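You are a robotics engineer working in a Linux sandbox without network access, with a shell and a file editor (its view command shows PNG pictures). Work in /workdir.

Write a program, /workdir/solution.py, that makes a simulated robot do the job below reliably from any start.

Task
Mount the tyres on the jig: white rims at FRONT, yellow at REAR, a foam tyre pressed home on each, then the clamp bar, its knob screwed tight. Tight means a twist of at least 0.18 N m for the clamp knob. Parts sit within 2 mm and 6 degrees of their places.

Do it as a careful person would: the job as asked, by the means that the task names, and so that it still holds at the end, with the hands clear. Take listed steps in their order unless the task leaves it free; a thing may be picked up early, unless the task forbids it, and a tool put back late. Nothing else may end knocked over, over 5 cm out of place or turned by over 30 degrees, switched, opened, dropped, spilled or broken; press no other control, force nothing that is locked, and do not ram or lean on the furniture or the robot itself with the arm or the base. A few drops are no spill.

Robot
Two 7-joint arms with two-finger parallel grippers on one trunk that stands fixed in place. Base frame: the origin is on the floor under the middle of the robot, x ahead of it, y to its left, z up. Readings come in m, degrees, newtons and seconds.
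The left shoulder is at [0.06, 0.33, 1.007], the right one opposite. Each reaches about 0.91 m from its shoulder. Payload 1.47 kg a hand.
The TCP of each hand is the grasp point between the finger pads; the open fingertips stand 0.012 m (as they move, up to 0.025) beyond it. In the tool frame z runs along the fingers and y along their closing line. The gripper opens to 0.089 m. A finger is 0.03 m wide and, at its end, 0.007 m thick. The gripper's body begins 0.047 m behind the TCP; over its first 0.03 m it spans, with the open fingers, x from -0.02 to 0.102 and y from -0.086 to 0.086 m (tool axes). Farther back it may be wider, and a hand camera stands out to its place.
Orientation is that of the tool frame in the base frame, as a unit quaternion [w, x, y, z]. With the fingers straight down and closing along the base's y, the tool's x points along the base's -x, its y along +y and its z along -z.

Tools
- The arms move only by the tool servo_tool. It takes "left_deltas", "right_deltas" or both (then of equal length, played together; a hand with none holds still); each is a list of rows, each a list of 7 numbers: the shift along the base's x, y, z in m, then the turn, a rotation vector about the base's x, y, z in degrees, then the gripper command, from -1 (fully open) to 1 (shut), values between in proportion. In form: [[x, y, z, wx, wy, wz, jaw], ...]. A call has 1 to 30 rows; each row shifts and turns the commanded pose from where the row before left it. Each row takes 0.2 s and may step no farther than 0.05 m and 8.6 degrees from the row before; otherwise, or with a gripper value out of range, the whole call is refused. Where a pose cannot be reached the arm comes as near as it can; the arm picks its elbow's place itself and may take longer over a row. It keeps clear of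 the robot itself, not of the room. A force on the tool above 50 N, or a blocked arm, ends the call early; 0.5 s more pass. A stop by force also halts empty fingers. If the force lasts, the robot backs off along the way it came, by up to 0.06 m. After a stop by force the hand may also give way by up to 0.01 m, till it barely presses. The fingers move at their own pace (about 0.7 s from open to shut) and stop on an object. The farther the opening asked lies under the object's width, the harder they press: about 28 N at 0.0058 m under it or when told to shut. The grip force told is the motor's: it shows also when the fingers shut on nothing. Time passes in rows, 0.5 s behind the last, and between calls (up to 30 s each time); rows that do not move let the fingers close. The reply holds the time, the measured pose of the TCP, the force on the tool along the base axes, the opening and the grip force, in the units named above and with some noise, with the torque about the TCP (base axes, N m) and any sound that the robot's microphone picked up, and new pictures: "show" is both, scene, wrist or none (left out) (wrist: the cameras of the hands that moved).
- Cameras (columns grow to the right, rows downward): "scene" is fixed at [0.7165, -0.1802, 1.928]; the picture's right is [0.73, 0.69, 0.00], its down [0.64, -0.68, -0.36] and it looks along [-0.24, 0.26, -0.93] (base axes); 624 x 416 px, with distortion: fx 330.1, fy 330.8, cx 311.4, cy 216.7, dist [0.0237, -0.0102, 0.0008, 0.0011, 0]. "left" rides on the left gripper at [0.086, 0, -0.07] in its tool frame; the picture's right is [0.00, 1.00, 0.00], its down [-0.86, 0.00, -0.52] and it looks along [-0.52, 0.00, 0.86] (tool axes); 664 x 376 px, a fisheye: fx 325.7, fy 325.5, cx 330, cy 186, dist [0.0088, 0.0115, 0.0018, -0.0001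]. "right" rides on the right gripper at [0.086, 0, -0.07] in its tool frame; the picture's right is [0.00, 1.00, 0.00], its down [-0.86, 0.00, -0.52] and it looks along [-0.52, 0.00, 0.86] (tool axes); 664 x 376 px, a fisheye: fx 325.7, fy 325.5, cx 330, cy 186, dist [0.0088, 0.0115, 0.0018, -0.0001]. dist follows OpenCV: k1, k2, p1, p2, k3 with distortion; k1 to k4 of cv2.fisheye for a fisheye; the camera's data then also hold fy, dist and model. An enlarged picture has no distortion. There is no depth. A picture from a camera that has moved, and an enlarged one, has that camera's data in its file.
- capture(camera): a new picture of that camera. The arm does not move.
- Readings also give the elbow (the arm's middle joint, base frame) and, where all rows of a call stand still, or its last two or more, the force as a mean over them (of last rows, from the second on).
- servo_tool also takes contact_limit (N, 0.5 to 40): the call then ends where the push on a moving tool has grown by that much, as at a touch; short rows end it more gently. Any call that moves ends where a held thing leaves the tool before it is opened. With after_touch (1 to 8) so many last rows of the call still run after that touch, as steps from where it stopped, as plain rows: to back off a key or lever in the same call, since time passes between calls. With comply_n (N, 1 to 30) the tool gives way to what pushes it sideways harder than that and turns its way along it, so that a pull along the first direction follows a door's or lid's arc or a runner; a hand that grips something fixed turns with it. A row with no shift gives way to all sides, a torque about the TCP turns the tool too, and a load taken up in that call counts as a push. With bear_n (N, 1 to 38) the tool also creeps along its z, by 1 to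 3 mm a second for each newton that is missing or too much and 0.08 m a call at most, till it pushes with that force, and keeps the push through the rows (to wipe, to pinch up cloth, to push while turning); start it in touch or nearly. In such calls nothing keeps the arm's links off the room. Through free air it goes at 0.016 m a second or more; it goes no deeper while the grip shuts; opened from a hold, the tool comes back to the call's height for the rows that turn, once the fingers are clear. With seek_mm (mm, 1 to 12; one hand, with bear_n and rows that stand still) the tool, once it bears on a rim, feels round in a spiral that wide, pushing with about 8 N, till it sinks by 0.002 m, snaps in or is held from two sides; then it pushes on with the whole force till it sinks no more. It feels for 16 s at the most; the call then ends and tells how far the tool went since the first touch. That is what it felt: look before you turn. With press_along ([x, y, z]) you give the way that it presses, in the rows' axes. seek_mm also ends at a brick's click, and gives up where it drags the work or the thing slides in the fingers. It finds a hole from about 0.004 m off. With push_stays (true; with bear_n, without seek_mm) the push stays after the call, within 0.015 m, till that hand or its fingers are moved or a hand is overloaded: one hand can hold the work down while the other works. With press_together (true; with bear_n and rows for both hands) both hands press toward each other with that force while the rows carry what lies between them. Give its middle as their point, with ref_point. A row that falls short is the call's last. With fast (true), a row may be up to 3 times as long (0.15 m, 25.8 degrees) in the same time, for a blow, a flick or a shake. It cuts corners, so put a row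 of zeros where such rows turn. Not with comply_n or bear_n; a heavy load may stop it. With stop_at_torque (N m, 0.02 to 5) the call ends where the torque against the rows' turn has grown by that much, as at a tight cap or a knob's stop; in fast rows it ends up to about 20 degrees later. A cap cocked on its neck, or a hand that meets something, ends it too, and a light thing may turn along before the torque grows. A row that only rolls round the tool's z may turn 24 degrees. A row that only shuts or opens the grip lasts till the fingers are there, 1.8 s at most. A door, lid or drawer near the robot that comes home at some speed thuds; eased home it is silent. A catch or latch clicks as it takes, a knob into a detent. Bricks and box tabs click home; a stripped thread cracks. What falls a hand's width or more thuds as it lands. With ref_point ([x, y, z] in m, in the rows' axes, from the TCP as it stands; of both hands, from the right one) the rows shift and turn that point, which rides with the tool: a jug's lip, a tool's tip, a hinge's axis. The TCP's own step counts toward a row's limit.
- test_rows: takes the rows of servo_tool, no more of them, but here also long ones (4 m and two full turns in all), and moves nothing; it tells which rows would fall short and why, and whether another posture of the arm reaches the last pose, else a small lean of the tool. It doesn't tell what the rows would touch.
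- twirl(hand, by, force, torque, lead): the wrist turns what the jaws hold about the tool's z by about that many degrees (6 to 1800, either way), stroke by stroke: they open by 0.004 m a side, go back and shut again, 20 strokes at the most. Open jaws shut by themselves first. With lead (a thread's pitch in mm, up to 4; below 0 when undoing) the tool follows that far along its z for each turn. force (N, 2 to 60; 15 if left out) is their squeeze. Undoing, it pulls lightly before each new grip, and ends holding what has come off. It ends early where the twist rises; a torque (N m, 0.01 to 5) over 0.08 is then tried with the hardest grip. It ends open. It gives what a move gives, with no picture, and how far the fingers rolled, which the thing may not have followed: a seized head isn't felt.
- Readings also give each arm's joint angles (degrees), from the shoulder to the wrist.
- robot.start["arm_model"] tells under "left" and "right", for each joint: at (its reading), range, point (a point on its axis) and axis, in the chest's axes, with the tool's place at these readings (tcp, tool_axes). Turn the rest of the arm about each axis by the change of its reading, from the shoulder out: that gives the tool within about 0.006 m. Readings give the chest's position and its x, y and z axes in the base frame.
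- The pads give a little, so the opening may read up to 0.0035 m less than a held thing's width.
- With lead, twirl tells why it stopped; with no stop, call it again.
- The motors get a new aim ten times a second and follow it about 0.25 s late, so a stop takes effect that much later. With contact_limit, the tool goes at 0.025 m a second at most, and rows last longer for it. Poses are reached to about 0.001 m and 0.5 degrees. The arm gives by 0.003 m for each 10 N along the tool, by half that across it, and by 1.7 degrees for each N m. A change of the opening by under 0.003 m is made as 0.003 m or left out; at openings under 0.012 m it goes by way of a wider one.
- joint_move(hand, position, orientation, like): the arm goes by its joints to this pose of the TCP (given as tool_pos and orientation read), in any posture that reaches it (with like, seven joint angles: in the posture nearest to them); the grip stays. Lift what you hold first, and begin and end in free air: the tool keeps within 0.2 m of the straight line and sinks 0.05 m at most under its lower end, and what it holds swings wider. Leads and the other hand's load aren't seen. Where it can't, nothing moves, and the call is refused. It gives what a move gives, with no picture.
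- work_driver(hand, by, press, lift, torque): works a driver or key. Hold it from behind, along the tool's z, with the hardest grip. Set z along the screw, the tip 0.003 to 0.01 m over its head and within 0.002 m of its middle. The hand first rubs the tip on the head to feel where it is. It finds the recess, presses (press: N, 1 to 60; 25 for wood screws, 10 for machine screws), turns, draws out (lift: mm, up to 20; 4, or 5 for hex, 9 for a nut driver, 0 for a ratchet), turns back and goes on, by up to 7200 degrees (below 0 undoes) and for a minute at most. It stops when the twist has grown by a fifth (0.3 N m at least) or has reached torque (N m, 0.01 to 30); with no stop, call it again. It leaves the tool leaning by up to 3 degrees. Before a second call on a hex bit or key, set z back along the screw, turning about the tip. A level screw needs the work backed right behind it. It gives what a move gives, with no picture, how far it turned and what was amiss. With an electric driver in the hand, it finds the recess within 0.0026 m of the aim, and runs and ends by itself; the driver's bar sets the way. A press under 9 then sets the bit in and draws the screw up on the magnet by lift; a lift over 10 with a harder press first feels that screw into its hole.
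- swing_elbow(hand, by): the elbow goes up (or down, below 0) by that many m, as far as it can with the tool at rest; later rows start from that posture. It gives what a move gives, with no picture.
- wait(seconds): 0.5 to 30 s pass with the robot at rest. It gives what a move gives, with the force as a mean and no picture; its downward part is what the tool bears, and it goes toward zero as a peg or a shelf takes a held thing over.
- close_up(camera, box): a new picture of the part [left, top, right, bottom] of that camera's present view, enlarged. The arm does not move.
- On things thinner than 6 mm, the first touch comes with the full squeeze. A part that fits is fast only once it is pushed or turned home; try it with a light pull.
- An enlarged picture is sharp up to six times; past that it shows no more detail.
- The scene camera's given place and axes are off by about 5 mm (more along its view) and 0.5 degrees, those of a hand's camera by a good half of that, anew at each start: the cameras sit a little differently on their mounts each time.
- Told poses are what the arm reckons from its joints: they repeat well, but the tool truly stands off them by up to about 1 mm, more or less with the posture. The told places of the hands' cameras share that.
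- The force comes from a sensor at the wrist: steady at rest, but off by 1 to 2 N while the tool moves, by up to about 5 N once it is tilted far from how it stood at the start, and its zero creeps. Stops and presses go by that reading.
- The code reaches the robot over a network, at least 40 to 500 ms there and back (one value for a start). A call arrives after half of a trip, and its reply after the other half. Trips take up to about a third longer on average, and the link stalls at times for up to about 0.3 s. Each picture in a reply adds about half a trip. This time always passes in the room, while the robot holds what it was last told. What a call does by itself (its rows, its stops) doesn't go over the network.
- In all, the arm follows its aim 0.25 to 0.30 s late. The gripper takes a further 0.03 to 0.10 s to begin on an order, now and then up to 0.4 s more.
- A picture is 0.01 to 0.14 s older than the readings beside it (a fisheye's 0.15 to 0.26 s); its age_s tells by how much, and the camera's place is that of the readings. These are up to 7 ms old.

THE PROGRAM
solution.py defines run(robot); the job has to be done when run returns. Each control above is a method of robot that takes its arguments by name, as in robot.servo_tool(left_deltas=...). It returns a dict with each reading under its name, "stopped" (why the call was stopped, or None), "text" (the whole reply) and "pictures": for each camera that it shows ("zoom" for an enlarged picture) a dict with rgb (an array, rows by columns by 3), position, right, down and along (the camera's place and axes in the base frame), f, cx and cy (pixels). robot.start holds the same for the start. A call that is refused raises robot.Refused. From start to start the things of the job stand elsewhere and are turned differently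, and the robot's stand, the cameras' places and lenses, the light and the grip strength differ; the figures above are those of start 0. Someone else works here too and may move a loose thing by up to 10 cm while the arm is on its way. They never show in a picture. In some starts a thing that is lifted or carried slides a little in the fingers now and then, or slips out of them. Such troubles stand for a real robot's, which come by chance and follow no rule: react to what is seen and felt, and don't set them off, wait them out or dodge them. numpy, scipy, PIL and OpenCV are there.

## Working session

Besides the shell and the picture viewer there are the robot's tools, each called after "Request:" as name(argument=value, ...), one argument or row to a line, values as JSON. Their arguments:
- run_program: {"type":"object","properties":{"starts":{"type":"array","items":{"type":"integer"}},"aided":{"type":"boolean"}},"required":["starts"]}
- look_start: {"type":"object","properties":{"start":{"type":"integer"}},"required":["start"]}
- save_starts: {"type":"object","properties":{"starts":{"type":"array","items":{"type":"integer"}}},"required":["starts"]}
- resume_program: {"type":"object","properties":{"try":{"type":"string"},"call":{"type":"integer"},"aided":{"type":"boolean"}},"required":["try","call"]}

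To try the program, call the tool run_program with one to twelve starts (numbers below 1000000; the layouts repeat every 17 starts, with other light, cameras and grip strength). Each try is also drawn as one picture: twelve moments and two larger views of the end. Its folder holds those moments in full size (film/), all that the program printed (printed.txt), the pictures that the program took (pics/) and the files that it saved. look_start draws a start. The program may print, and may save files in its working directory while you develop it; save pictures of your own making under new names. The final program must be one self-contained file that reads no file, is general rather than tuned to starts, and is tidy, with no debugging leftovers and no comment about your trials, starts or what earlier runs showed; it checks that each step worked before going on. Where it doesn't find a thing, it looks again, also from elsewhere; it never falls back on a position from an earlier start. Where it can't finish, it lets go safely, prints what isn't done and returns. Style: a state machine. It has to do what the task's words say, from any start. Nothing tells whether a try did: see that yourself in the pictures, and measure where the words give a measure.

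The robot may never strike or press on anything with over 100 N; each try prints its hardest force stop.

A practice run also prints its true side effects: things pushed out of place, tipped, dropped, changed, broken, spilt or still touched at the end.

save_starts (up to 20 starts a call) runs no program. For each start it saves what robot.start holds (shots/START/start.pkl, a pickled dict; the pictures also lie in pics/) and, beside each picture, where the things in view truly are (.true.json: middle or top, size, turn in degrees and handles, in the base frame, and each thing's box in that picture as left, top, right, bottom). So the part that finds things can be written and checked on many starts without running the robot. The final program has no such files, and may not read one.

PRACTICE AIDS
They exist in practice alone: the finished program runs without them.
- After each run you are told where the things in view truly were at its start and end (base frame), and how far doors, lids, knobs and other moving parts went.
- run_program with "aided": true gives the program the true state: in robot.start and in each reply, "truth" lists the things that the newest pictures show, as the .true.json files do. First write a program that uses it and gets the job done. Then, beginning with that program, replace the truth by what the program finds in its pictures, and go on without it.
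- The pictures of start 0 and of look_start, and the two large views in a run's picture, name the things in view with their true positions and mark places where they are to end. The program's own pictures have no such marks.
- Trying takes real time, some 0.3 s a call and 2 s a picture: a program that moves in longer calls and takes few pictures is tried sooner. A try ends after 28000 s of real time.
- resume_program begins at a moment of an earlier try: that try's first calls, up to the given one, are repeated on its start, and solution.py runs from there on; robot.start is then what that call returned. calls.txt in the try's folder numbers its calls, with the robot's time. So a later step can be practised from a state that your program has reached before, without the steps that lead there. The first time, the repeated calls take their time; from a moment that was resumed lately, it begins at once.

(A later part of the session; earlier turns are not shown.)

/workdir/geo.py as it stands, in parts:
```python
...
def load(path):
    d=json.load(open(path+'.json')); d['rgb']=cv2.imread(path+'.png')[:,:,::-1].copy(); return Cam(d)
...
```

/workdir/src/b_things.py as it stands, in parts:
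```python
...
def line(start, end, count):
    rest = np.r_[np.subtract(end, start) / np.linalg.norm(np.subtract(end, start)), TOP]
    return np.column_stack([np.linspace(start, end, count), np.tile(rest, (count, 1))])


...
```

View /workdir/start0/pics/000_left.png

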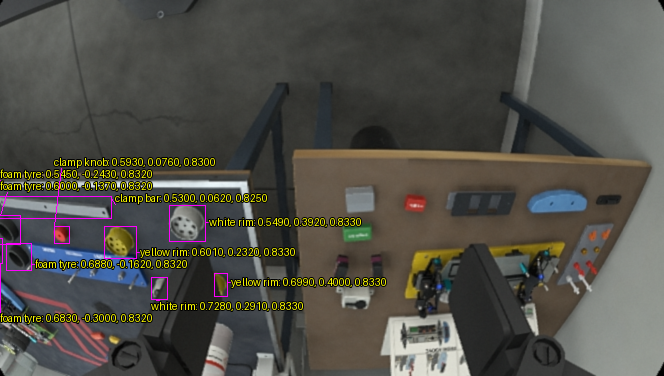

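```bash
cd /workdir && cat > t14.py <<'EOF'
from ev1 import *
d=json.load(open('start0/pics/000_left.json')); print(d)
st=pickle.load(open('shots/0/start.pkl','rb')); p=st['pictures']['left']
rgb=p['rgb']; 
# rectify plane x=+15mm in tool frame
CAMP=np.array([0.086,0,-0.07]); CAMR=np.array([[0,1,0],[-0.856,0,-0.517],[-0.517,0,0.856]])
ys,zs=np.meshgrid(np.arange(-100,100,0.2),np.arange(30,-50,-0.2))
P=np.dstack([np.full_like(ys,15.),ys,zs])*1e-3
q=(P-CAMP)@CAMR.T; r=np.hypot(q[...,0],q[...,1]); t=np.arctan2(r,q[...,2]); t=t*(1+0.0088*t**2+0.0115*t**4)
u=330+325.7*t*q[...,0]/r; v=186+325.5*t*q[...,1]/r
img=cv2.remap(np.clip(rgb[:,:,::-1]*2.5,0,255).astype(np.uint8),u.astype(np.float32),v.astype(np.float32),1)
for y in range(-100,100,10): cv2.line(img,((y+100)*5,0),((y+100)*5,400),(0,255,255) if y else (0,0,255),1)
for z in range(30,-50,-10): cv2.line(img,(0,(30-z)*5),(1000,(30-z)*5),(0,255,255) if z else (0,0,255),1)
cv2.imwrite('v/a.png',img)
EOF
python3 t14.py
```

```text
{'position': [0.2471, 0.6249, 1.2201], 'right': [0.0013, 1.0, -0.002], 'down': [0.8553, -0.0001, 0.5181], 'along': [0.5181, -0.0024, -0.8553], 'f': 325.7, 'cx': 330.0, 'cy': 186.0, 'fy': 325.5, 'dist': [0.0088, 0.0115, 0.0018, -0.0001], 'model': 'fisheye', 'age_s': 0.211}
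```

View /workdir/v/a.png

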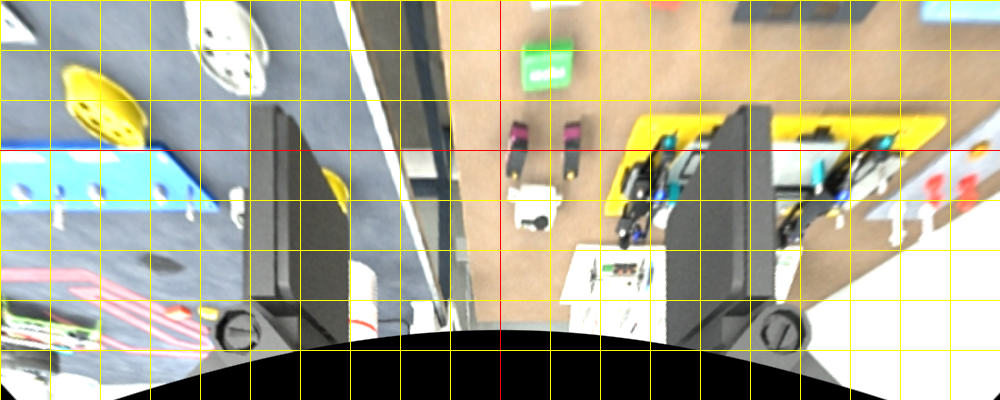

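```bash
cd /workdir && for r in 011 012 013; do echo == $r; cut -c1-210 runs/${r}_start3/printed.txt | tail -42; done; ls runs/014_start0 runs/014_start0/film
```

```text
== 011
367.4 l  p[0.4778 0.1044 0.8996] e[-160.4    0.    -0.2] err[-1.2 -0.6 -0.4][ 0.2  0.  -0.4] F[-0.6  0.  -0.3] T[ 0.  -0.1  0. ] op 0.0495 g 0.1  
{'name': 'clamp knob', 'centre': [0.479, 0.105, 0.83], 'size': [0.03, 0.03, 0.02], 'yaw': 110.0, 'tilt': 0, 'foot_top_z': [0.82, 0.84]}
368.9 l  p[0.4784 0.1046 0.8902] e[-160.3    0.    -0.2] err[-0.6 -0.4  0.2][ 0.2  0.  -0.3] F[-0.8 -0.2 -0.2] T[ 0.03 -0.11  0.  ] op 0.0495 g 0.0  
371.7 l  p[0.478  0.1046 0.8496] e[-160.3    0.    -0.2] err[-1.  -0.4 -0.4][ 0.2  0.  -0.3] F[-0.6 -0.2 -0.2] T[ 0.03 -0.1   0.01] op 0.0495 g 0.0  
373.6 l grip 0.02 p[0.478  0.1046 0.8497] e[-160.3    0.    -0.2] err[-1.  -0.4 -0.3][ 0.2  0.  -0.3] F[-0.6 -0.2 -0.1] T[ 0.02 -0.08  0.01] op 0.03 g 25.3  
375.5 l  p[0.4786 0.1048 0.9403] e[-160.3    0.    -0.1] err[-0.4 -0.2  0.3][ 0.1  0.  -0.3] F[-0.6 -0.1 -0.6] T[ 0.01 -0.09  0.  ] op 0.03 g 26.1  
{'name': 'clamp knob', 'centre': [0.48, 0.105, 0.921], 'size': [0.03, 0.03, 0.02], 'yaw': 110.0, 'tilt': 1, 'foot_top_z': [0.911, 0.931]}
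377.4 l  p[0.5842 0.0788 0.9391] e[-160.3    0.    -0.2] err[-0.8 -0.7 -0.9][ 0.2  0.  -0.3] F[-0.5 -0.1 -0.2] T[ 0.02 -0.07 -0.01] op 0.03 g 25.6  
378.9 l  p[0.5843 0.0792 0.9175] e[-160.3    0.    -0.1] err[-0.7 -0.3 -0.5][ 0.1  0.  -0.3] F[-0.6  0.  -0.2] T[-0.01 -0.08  0.01] op 0.03 g 25.4  
{'name': 'clamp knob', 'centre': [0.585, 0.08, 0.898], 'size': [0.03, 0.03, 0.02], 'yaw': 110.0, 'tilt': 1, 'foot_top_z': [0.888, 0.908]}
381.0 l  p[0.5841 0.0791 0.9156] e[-160.3    0.    -0.2] err[-0.9 -0.4 -0.4][ 0.2  0.  -0.3] F[-0.8  0.  -0.3] T[-0.01 -0.13  0.01] op 0.03 g 25.3  
382.3 l  p[0.5843 0.0792 0.9138] e[-160.3    0.    -0.2] err[-0.7 -0.3 -0.2][ 0.2  0.  -0.3] F[-0.6 -0.1 -0.4] T[ 0.02 -0.09 -0.01] op 0.03 g 25.4  
     clamp knob [0.585, 0.08, 0.894] yaw 110.0 tilt 1 [0.03, 0.03, 0.02] [0.884, 0.904]
384.3 l  p[0.5844 0.0789 0.912 ] e[-160.3    0.    -0.2] err[-0.6 -0.6  0. ][ 0.2  0.  -0.3] F[-0.6  0.  -0.4] T[ 0.01 -0.09 -0.01] op 0.03 g 25.5  
385.7 l  p[0.5846 0.079  0.91  ] e[-160.3    0.    -0.2] err[-0.4 -0.5  0. ][ 0.2  0.  -0.3] F[-0.6  0.  -0.4] T[-0.01 -0.1  -0.01] op 0.03 g 26.0  
     clamp knob [0.586, 0.08, 0.89] yaw 110.0 tilt 1 [0.03, 0.03, 0.02] [0.88, 0.901]
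387.7 l  p[0.5843 0.079  0.9081] e[-160.3    0.    -0.2] err[-0.7 -0.5  0.1][ 0.2  0.  -0.3] F[-0.8  0.1 -0.4] T[-0.02 -0.1   0.  ] op 0.03 g 25.2  
389.1 l  p[0.5843 0.0791 0.9059] e[-160.3    0.    -0.2] err[-0.7 -0.4 -0.1][ 0.2  0.  -0.3] F[-0.7  0.  -0.4] T[ 0.  -0.1  0. ] op 0.03 g 24.8  
     clamp knob [0.585, 0.08, 0.886] yaw 110.0 tilt 1 [0.03, 0.03, 0.02] [0.876, 0.896]
391.1 l  p[0.5841 0.0793 0.9037] e[-160.3   -0.1   -0.2] err[-0.9 -0.2 -0.3][ 0.2  0.2 -0.3] F[-2.2  0.6 -0.5] T[ 0.02 -0.09 -0.01] op 0.03 g 25.3  
392.4 l  p[0.5841 0.0793 0.9037] e[-160.3    0.    -0.1] err[-0.9 -0.2  1.7][ 0.1  0.  -0.3] F[-1.6  0.5  2. ] T[ 0.01 -0.07 -0.01] op 0.03 g 25.9  
     clamp knob [0.585, 0.08, 0.884] yaw 110.0 tilt 0 [0.03, 0.03, 0.02] [0.874, 0.894]
394.4 l  p[0.5841 0.0793 0.9037] e[-160.3    0.    -0.1] err[-0.9 -0.2  3.7][ 0.1  0.  -0.3] F[-2.7  1.1  5.5] T[ 0.01 -0.04 -0.01] op 0.03 g 26.0  
     clamp knob [0.585, 0.08, 0.884] yaw 110.0 tilt 0 [0.03, 0.03, 0.02] [0.874, 0.894]
414.0 l twirl p[0.5847 0.0796 0.9028] e[19.9 -0.5  0. ] err[-0.3  0.1  2.8][ -0.7  -0.3 179.9] F[-0.5  0.2 -0.2] T[-0.02 -0.08  0.01] op 0.0447 g 0.0  ['fingers rolled: 360.0', 'strokes: 3']
     clamp knob [0.585, 0.08, 0.883] yaw 110.0 tilt 0 [0.03, 0.03, 0.02] [0.873, 0.893]
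442.9 l twirl p[0.5848 0.0799 0.9018] e[19.9 -0.2 -0.4] err[ 0.1  0.3 -1. ][-0.5  0.1 -0. ] F[-0.8  0.  -0.3] T[-0.02 -0.11 -0.01] op 0.0447 g 0.0  ['fingers rolled: 360.0', 'strokes: 3']
     clamp knob [0.585, 0.08, 0.882] yaw 110.0 tilt 0 [0.03, 0.03, 0.02] [0.872, 0.892]
472.0 l twirl p[0.5859 0.08   0.9015] e[19.8 -0.2 -0.7] err[ 1.1  0.1 -0.3][-0.3 -0.2 -0.1] F[-0.8  0.1 -0.4] T[-0.01 -0.13 -0.01] op 0.0447 g 0.2  ['fingers rolled: 360.0', 'strokes: 3']
     clamp knob [0.585, 0.08, 0.881] yaw 110.0 tilt 0 [0.03, 0.03, 0.02] [0.871, 0.891]
== 012
[-3.7, 28.1, 35.2, 96.1, -18.0, 60.6, -123.0]
531.8 l twirl p[0.5849 0.0796 0.8999] e[-29.5  -0.9  -0.1] err[ 0.2 -0.3 -1.4][  0.7  -0.4 -49.5] F[-0.9 -0.2 -0.2] T[ 0.03 -0.13  0.  ] op 0.0444 g 0.0  ['fingers rolled: 950.0', 'strokes: 6']
dict_keys(['stopped', 'text', 'time_s', 'left_tool_pos', 'left_orientation', 'left_force', 'left_mean force', 'left_wrist_torque', 'left_opening', 'left_finger_force', 'left_joint angles', 'left_elbow', 'right_
[-8.0, 30.2, 40.9, 95.7, -21.9, 61.6, -170.1]
     clamp bar [0.585, 0.079, 0.863] yaw -90.0 tilt 0 [0.34, 0.022, 0.01] [0.858, 0.868]
     clamp knob [0.585, 0.08, 0.878] yaw -107.0 tilt 0 [0.03, 0.03, 0.02] [0.868, 0.888]
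552.7 l twirl p[0.5851 0.0801 0.8998] e[ 0.8 -0.5 -1.1] err[ 0.2  0.5 -0.1][-0.9  0.7 30.3] F[-0.8  0.1 -0.5] T[-0.01 -0.11  0.  ] op 0.0444 g 0.1  ['fingers rolled: 90.0', 'strokes: 2']
dict_keys(['stopped', 'text', 'time_s', 'left_tool_pos', 'left_orientation', 'left_force', 'left_mean force', 'left_wrist_torque', 'left_opening', 'left_finger_force', 'left_joint angles', 'left_elbow', 'right_
[-4.5, 28.5, 35.8, 96.1, -17.9, 60.4, -142.5]
     clamp bar [0.585, 0.079, 0.863] yaw -90.0 tilt 0 [0.34, 0.022, 0.01] [0.858, 0.868]
     clamp knob [0.585, 0.08, 0.878] yaw 163.0 tilt 0 [0.03, 0.03, 0.02] [0.868, 0.888]
557.9 l  p[0.5851 0.0801 0.8992] e[139.8  -0.2   0.1] err[ 0.   0.  -0.6][ 0.1  0.2 -0.2] F[-0.7 -0.2 -0.4] T[ 0.03 -0.11  0.  ] op 0.0444 g 0.0  
560.5 l  p[0.585  0.08   0.8994] e[-160.5   -0.3    0.3] err[-0.1 -0.1 -0.4][-0.4  0.2 -0.5] F[-0.9  0.  -0.4] T[ 0.01 -0.13  0.  ] op 0.0444 g 0.1  
562.2 l grip 0.015 p[0.585  0.0798 0.8993] e[-160.5   -0.3    0.3] err[-0.1 -0.3 -0.5][-0.4  0.2 -0.5] F[-0.2 -0.8 -0.3] T[-0.02 -0.13 -0.03] op 0.0297 g 27.7  
563.5 l  p[0.585  0.0798 0.8993] e[-162.3   -0.1    0.2] err[-0.1 -0.3 -0.5][-0.2  0.1 -0.3] F[-0.7 -0.4 -0.3] T[ 0.02 -0.12  0.01] op 0.0297 g 28.0  
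564.9 l  p[0.585  0.0798 0.8992] e[-164.4   -0.3    0.2] err[-0.1 -0.3 -0.6][-0.3  0.2 -0.4] F[-0.4 -0.7 -0.3] T[ 0.08 -0.09 -0.01] op 0.0297 g 27.6  
566.2 l  p[0.5849 0.0798 0.8992] e[-166.6   -0.3    0.2] err[-0.2 -0.3 -0.6][-0.3  0.2 -0.6] F[-0.9 -0.2 -0.3] T[-0.01 -0.12  0.  ] op 0.0297 g 28.2  
567.6 l  p[0.5849 0.0798 0.8992] e[-168.2   -0.3    0.2] err[-0.2 -0.3 -0.6][-0.3  0.2 -0.2] F[-1.   0.  -0.1] T[-0.02 -0.12  0.02] op 0.0297 g 28.0  
568.9 l  p[0.5849 0.0798 0.8992] e[-170.2   -0.2    0.2] err[-0.2 -0.3 -0.6][-0.2  0.2 -0.2] F[-0.8  0.  -0.3] T[ 0.01 -0.12  0.  ] op 0.0297 g 28.3  
570.3 l  p[0.5849 0.0798 0.8992] e[-172.1   -0.2    0.2] err[-0.2 -0.3 -0.6][-0.2  0.2 -0.1] F[-0.4  0.1 -0.4] T[-0.02 -0.09  0.02] op 0.0297 g 27.6  
571.7 l  p[0.5849 0.0798 0.8992] e[-174.3   -0.2    0.2] err[-0.2 -0.3 -0.6][-0.2  0.2 -0.3] F[-1.3  0.3 -0.1] T[-0.03 -0.13  0.01] op 0.0297 g 27.5  
573.0 l  p[0.5849 0.0798 0.8992] e[-176.3   -0.2    0.1] err[-0.2 -0.3 -0.6][-0.1  0.2 -0.3] F[-0.9  0.  -0.3] T[-0.01 -0.15  0.  ] op 0.0297 g 27.1  
574.4 l  p[0.5849 0.0797 0.8992] e[-178.2   -0.2    0.1] err[-0.2 -0.4 -0.6][-0.1  0.2 -0.2] F[-0.2 -0.6 -0.3] T[ 0.03 -0.07  0.01] op 0.0297 g 27.6  
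575.8 l  p[0.585  0.0797 0.8992] e[179.8  -0.2   0. ] err[-0.1 -0.4 -0.6][-0.   0.2 -0.2] F[-0.3 -0.4 -0.3] T[ 0.07 -0.11  0.01] op 0.0297 g 28.5  
577.2 l  p[0.585  0.0797 0.8992] e[177.6  -0.2   0. ] err[-0.1 -0.4 -0.6][ 0.   0.2 -0.4] F[-0.7 -0.4 -0.3] T[ 0.02 -0.16  0.03] op 0.0297 g 27.5  
578.5 l  p[0.585  0.0797 0.8991] e[175.9  -0.2   0. ] err[-0.1 -0.4 -0.7][ 0.   0.2 -0.1] F[-0.8 -0.6 -0.2] T[ 0.02 -0.15  0.  ] op 0.0297 g 27.8  
     clamp bar [0.585, 0.079, 0.863] yaw -90.0 tilt 0 [0.34, 0.022, 0.01] [0.858, 0.868]
     clamp knob [0.585, 0.08, 0.878] yaw 140.0 tilt 0 [0.03, 0.03, 0.02] [0.868, 0.888]
580.6 l grip 0.05 p[0.5849 0.0797 0.8991] e[175.9  -0.2   0. ] err[-0.2 -0.4 -0.7][ 0.   0.2 -0.1] F[-0.9  0.  -0.2] T[ 0.   -0.13  0.  ] op 0.0495 g 0.1  
582.0 l  p[0.585  0.0804 0.9595] e[175.8  -0.3   0.2] err[-0.1  0.3 -0.3][-0.2  0.4 -0.2] F[-0.7  0.1 -0.5] T[ 0.   -0.1  -0.01] op 0.0495 g 0.1  
     white rim [0.585, 0.204, 0.845] yaw -90.0 tilt 0 [0.054, 0.054, 0.026] [0.832, 0.858]
     white rim [0.585, 0.126, 0.845] yaw 30.0 tilt 0 [0.054, 0.054, 0.026] [0.832, 0.858]
     yellow rim [0.585, 0.034, 0.845] yaw 25.0 tilt 0 [0.054, 0.054, 0.026] [0.832, 0.858]
     yellow rim [0.585, -0.044, 0.845] yaw 29.0 tilt 0 [0.054, 0.054, 0.026] [0.832, 0.858]
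     clamp bar [0.585, 0.079, 0.863] yaw -90.0 tilt 0 [0.34, 0.022, 0.01] [0.858, 0.868]
     foam tyre [0.585, 0.204, 0.846] yaw -25.0 tilt 0 [0.062, 0.062, 0.024] [0.834, 0.858]
     foam tyre [0.585, 0.126, 0.846] yaw -33.0 tilt 0 [0.062, 0.062, 0.024] [0.834, 0.858]
     foam tyre [0.585, 0.034, 0.846] yaw 21.0 tilt 0 [0.062, 0.062, 0.024] [0.834, 0.858]
     foam tyre [0.585, -0.044, 0.846] yaw 5.0 tilt 0 [0.062, 0.062, 0.024] [0.834, 0.858]
     clamp knob [0.585, 0.08, 0.878] yaw 140.0 tilt 0 [0.03, 0.03, 0.02] [0.868, 0.888]
== 013
579.9 l  p[0.585  0.0797 0.8989] e[170.9  -0.1   0. ] err[-0.1  0.   0. ][-0.  -0.1  0.1] F[-0.8 -0.1 -0.5] T[-0.01 -0.08  0.01] op 0.0297 g 28.1  
581.2 l  p[0.585  0.0797 0.8989] e[165.6  -0.2  -0.1] err[-0.1  0.   0. ][ 0.1 -0.  -0.2] F[-1.1  0.7 -0.1] T[-0.06 -0.12  0.04] op 0.0297 g 27.5  
583.4 l  p[0.585  0.0797 0.8989] e[160.8  -0.2   0. ] err[-0.1  0.   0. ][-0.   0.  -0.1] F[-0.6 -0.1 -0.2] T[-0.08 -0.12 -0.02] op 0.0297 g 27.7  
585.6 l  p[0.5851 0.0797 0.8989] e[155.9  -0.2   0.2] err[0. 0. 0.][-0.2  0.   0. ] F[-0.4  0.  -0.5] T[-0.06 -0.11  0.02] op 0.0297 g 27.8  
586.9 l  p[0.5851 0.0798 0.8989] e[151.   -0.2   0.2] err[0.  0.1 0. ][-0.2  0.   0.2] F[-0.3 -0.4 -3. ] T[-0.05 -0.13  0.04] op 0.0297 g 28.4  
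588.3 l  p[0.5851 0.0797 0.8989] e[145.7  -0.2   0.2] err[0. 0. 0.][-0.2  0.1 -0.2] F[-0.3 -0.5 -3.7] T[-0.15 -0.08  0.11] op 0.0297 g 28.0  
589.7 l  p[0.5852 0.0797 0.8989] e[141.   -0.3   0.2] err[0.1 0.  0. ][-0.1  0.2  0.1] F[-0.3  0.2 -3.9] T[ 0.06 -0.21  0.05] op 0.0297 g 27.5  
591.1 l  p[0.5852 0.0797 0.8989] e[135.9  -0.3   0.2] err[0.1 0.  0. ][-0.1  0.2  0.1] F[-1.1 -1.  -3.9] T[-0.01 -0.22  0.07] op 0.0297 g 28.3  
592.4 l  p[0.5852 0.0797 0.8989] e[131.   -0.4   0. ] err[0.1 0.  0. ][0.1 0.1 0.1] F[-0.6 -0.6 -3.8] T[-0.13 -0.08  0.12] op 0.0297 g 27.9  
593.8 l  p[0.5851 0.0798 0.8989] e[125.9  -0.3   0.2] err[0.  0.1 0. ][-0.   0.2  0. ] F[ 0.3 -3.  -4.3] T[ 0.   -0.21  0.09] op 0.0297 g 28.0  
595.1 l  p[0.5851 0.0799 0.899 ] e[121.1  -0.3   0.2] err[0.  0.2 0.1][-0.   0.2  0.2] F[-1.2 -0.9 -3.5] T[-0.01 -0.14  0.11] op 0.0291 g 28.1  
596.5 l  p[0.5851 0.0798 0.899 ] e[116.1  -0.4   0.1] err[0.  0.1 0.1][0.1 0.1 0.3] F[-1.9  0.  -0.7] T[-0.07 -0.14  0.22] op 0.0297 g 27.6  
597.8 l  p[0.5851 0.0798 0.8991] e[111.1  -0.3   0.1] err[0.  0.1 0.2][0.1 0.1 0.2] F[ 0.  -0.8 -1.8] T[-0.06 -0.15  0.25] op 0.0297 g 27.7  
     clamp bar [0.585, 0.079, 0.863] yaw -90.0 tilt 0 [0.34, 0.022, 0.01] [0.858, 0.868]
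     clamp knob [0.585, 0.08, 0.878] yaw 79.0 tilt 0 [0.03, 0.03, 0.02] [0.868, 0.888]
600.5 l grip 0.045 p[0.5853 0.0802 0.8994] e[110.8  -0.3   0.4] err[0.2 0.5 0.5][-0.   0.4 -0.1] F[-0.8  0.1 -0.2] T[-0.02 -0.12 -0.01] op 0.0444 g 0.1  
612.5 l twirl p[0.5853 0.0799 0.8994] e[104.8  -0.3   0.2] err[0.2 0.2 0.5][-0.   0.2 -6.1] F[-1.   0.1 -0.4] T[-0.02 -0.14  0.  ] op 0.0444 g 0.1 STOP the twist at the wrist rose to the torque asked for ['fing
[10.5, 26.1, 18.1, 94.7, -9.1, 60.9, -43.9]
     clamp bar [0.585, 0.079, 0.863] yaw -90.0 tilt 0 [0.34, 0.022, 0.01] [0.858, 0.868]
     clamp knob [0.585, 0.08, 0.878] yaw 72.0 tilt 0 [0.03, 0.03, 0.02] [0.868, 0.888]
615.0 l  p[0.5851 0.0798 0.8997] e[140.1  -0.3  -0. ] err[-0.2 -0.1  0.3][0.2 0.2 0.1] F[-0.9  0.2 -0.4] T[-0.03 -0.14  0.  ] op 0.0444 g 0.1  
617.6 l  p[0.5847 0.0801 0.8998] e[-159.9   -0.1    0.1] err[-0.6  0.2  0.4][-0.1  0.1  0.1] F[-0.9  0.  -0.3] T[-0.01 -0.14 -0.02] op 0.0444 g 0.2  
619.4 l grip 0.015 p[0.5848 0.0797 0.8997] e[-160.    -0.1    0.1] err[-0.5 -0.2  0.3][-0.1  0.1  0. ] F[-1.5 -0.3  0.9] T[ 0.06 -0.14  0.04] op 0.0297 g 28.1  
620.7 l  p[0.585  0.0797 0.8997] e[-160.9   -0.1    0.1] err[-0.3 -0.2  0.3][-0.1  0.1  0.1] F[-1.5  0.3  1. ] T[ 0.07 -0.12  0.18] op 0.0297 g 27.5  
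622.1 l  p[0.585  0.0797 0.8997] e[-161.7   -0.1    0.1] err[-0.3 -0.2  0.3][-0.1  0.1  0.3] F[-0.7  0.1 -0.1] T[-0.02 -0.17  0.22] op 0.0297 g 28.0  
623.4 l  p[0.585  0.0797 0.8997] e[-162.6   -0.1   -0. ] err[-0.3 -0.2  0.3][-0.   0.1  0.4] F[-1.1  0.   0.4] T[ 0.15 -0.1   0.1 ] op 0.0297 g 27.7  
624.8 l  p[0.5851 0.0797 0.8997] e[-163.7   -0.1   -0. ] err[-0.2 -0.2  0.3][-0.   0.1  0.3] F[-1.5  0.8  0.3] T[-0.02 -0.18  0.22] op 0.0297 g 28.0  
626.1 l  p[0.5851 0.0797 0.8996] e[-164.4   -0.1   -0.1] err[-0.2 -0.2  0.2][0.1 0.1 0.6] F[-0.4 -0.3 -0.4] T[ 0.01 -0.08  0.11] op 0.0291 g 27.7  
627.5 l  p[0.5852 0.0797 0.8996] e[-165.5   -0.1   -0.1] err[-0.1 -0.2  0.2][0.1 0.1 0.5] F[-1.3  0.4  0.6] T[ 0.15 -0.1   0.19] op 0.0297 g 28.1  
628.9 l  p[0.5853 0.0797 0.8996] e[-166.4   -0.1   -0.2] err[ 0.  -0.2  0.2][0.2 0.1 0.6] F[-1.3  0.6  0.5] T[ 0.04 -0.15  0.24] op 0.0297 g 28.7  
630.2 l  p[0.5854 0.0797 0.8996] e[-167.6    0.    -0.2] err[ 0.1 -0.2  0.2][0.2 0.  0.4] F[ 0.6 -0.5 -0.5] T[-0.16 -0.15  0.25] op 0.0297 g 28.1  
631.5 l  p[0.5854 0.0797 0.8996] e[-168.3    0.    -0.2] err[ 0.1 -0.2  0.2][0.2 0.  0.7] F[-1.8  0.5  0.5] T[ 0.14 -0.17  0.18] op 0.0297 g 27.7  
632.9 l  p[0.5855 0.0797 0.8996] e[-169.4    0.1   -0.2] err[ 0.2 -0.2  0.2][ 0.2 -0.1  0.6] F[ 0.1  0.  -0.4] T[-0.21 -0.13  0.3 ] op 0.0297 g 28.4  
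634.2 l  p[0.5856 0.0797 0.8996] e[-170.5    0.1   -0.2] err[ 0.3 -0.2  0.2][ 0.2 -0.1  0.5] F[-0.9  0.3 -0.1] T[ 0.05 -0.21  0.29] op 0.0297 g 27.9  
635.6 l  p[0.5856 0.0797 0.8996] e[-171.3    0.1   -0.2] err[ 0.3 -0.2  0.2][ 0.2 -0.1  0.7] F[-0.6  0.2 -0.3] T[-0.1  -0.17  0.41] op 0.0297 g 27.7  
     clamp bar [0.585, 0.079, 0.863] yaw -90.0 tilt 0 [0.34, 0.022, 0.01] [0.858, 0.868]
     clamp knob [0.585, 0.08, 0.878] yaw 70.0 tilt 0 [0.03, 0.03, 0.02] [0.868, 0.888]
637.4 l grip 0.05 p[0.5855 0.0797 0.8996] e[-172.     0.1   -0.3] err[ 0.2 -0.2  0.2][ 0.4 -0.1  0. ] F[-0.9  0.2 -0.4] T[-0.04 -0.14 -0.02] op 0.0495 g 0.0  
638.8 l  p[0.5847 0.0801 0.9596] e[-172.    -0.1   -0.1] err[-0.6  0.2  0.2][0.1 0.1 0. ] F[-1.   0.1 -0.4] T[-0.02 -0.15  0.  ] op 0.0495 g 0.0  
     clamp bar [0.585, 0.079, 0.863] yaw -90.0 tilt 0 [0.34, 0.022, 0.01] [0.858, 0.868]
     clamp knob [0.585, 0.08, 0.878] yaw 70.0 tilt 0 [0.03, 0.03, 0.02] [0.868, 0.888]
runs/014_start0:
calls.txt
film
film.png
left.pkl
pics
printed.txt
right.pkl
solution.py

runs/014_start0/film:
00_0s.png
01_7s.png
02_14s.png
03_22s.png
04_29s.png
05_35s.png
06_35s.png
07_42s.png
08_48s.png
09_55s.png
10_63s.png
11_66s.png
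```

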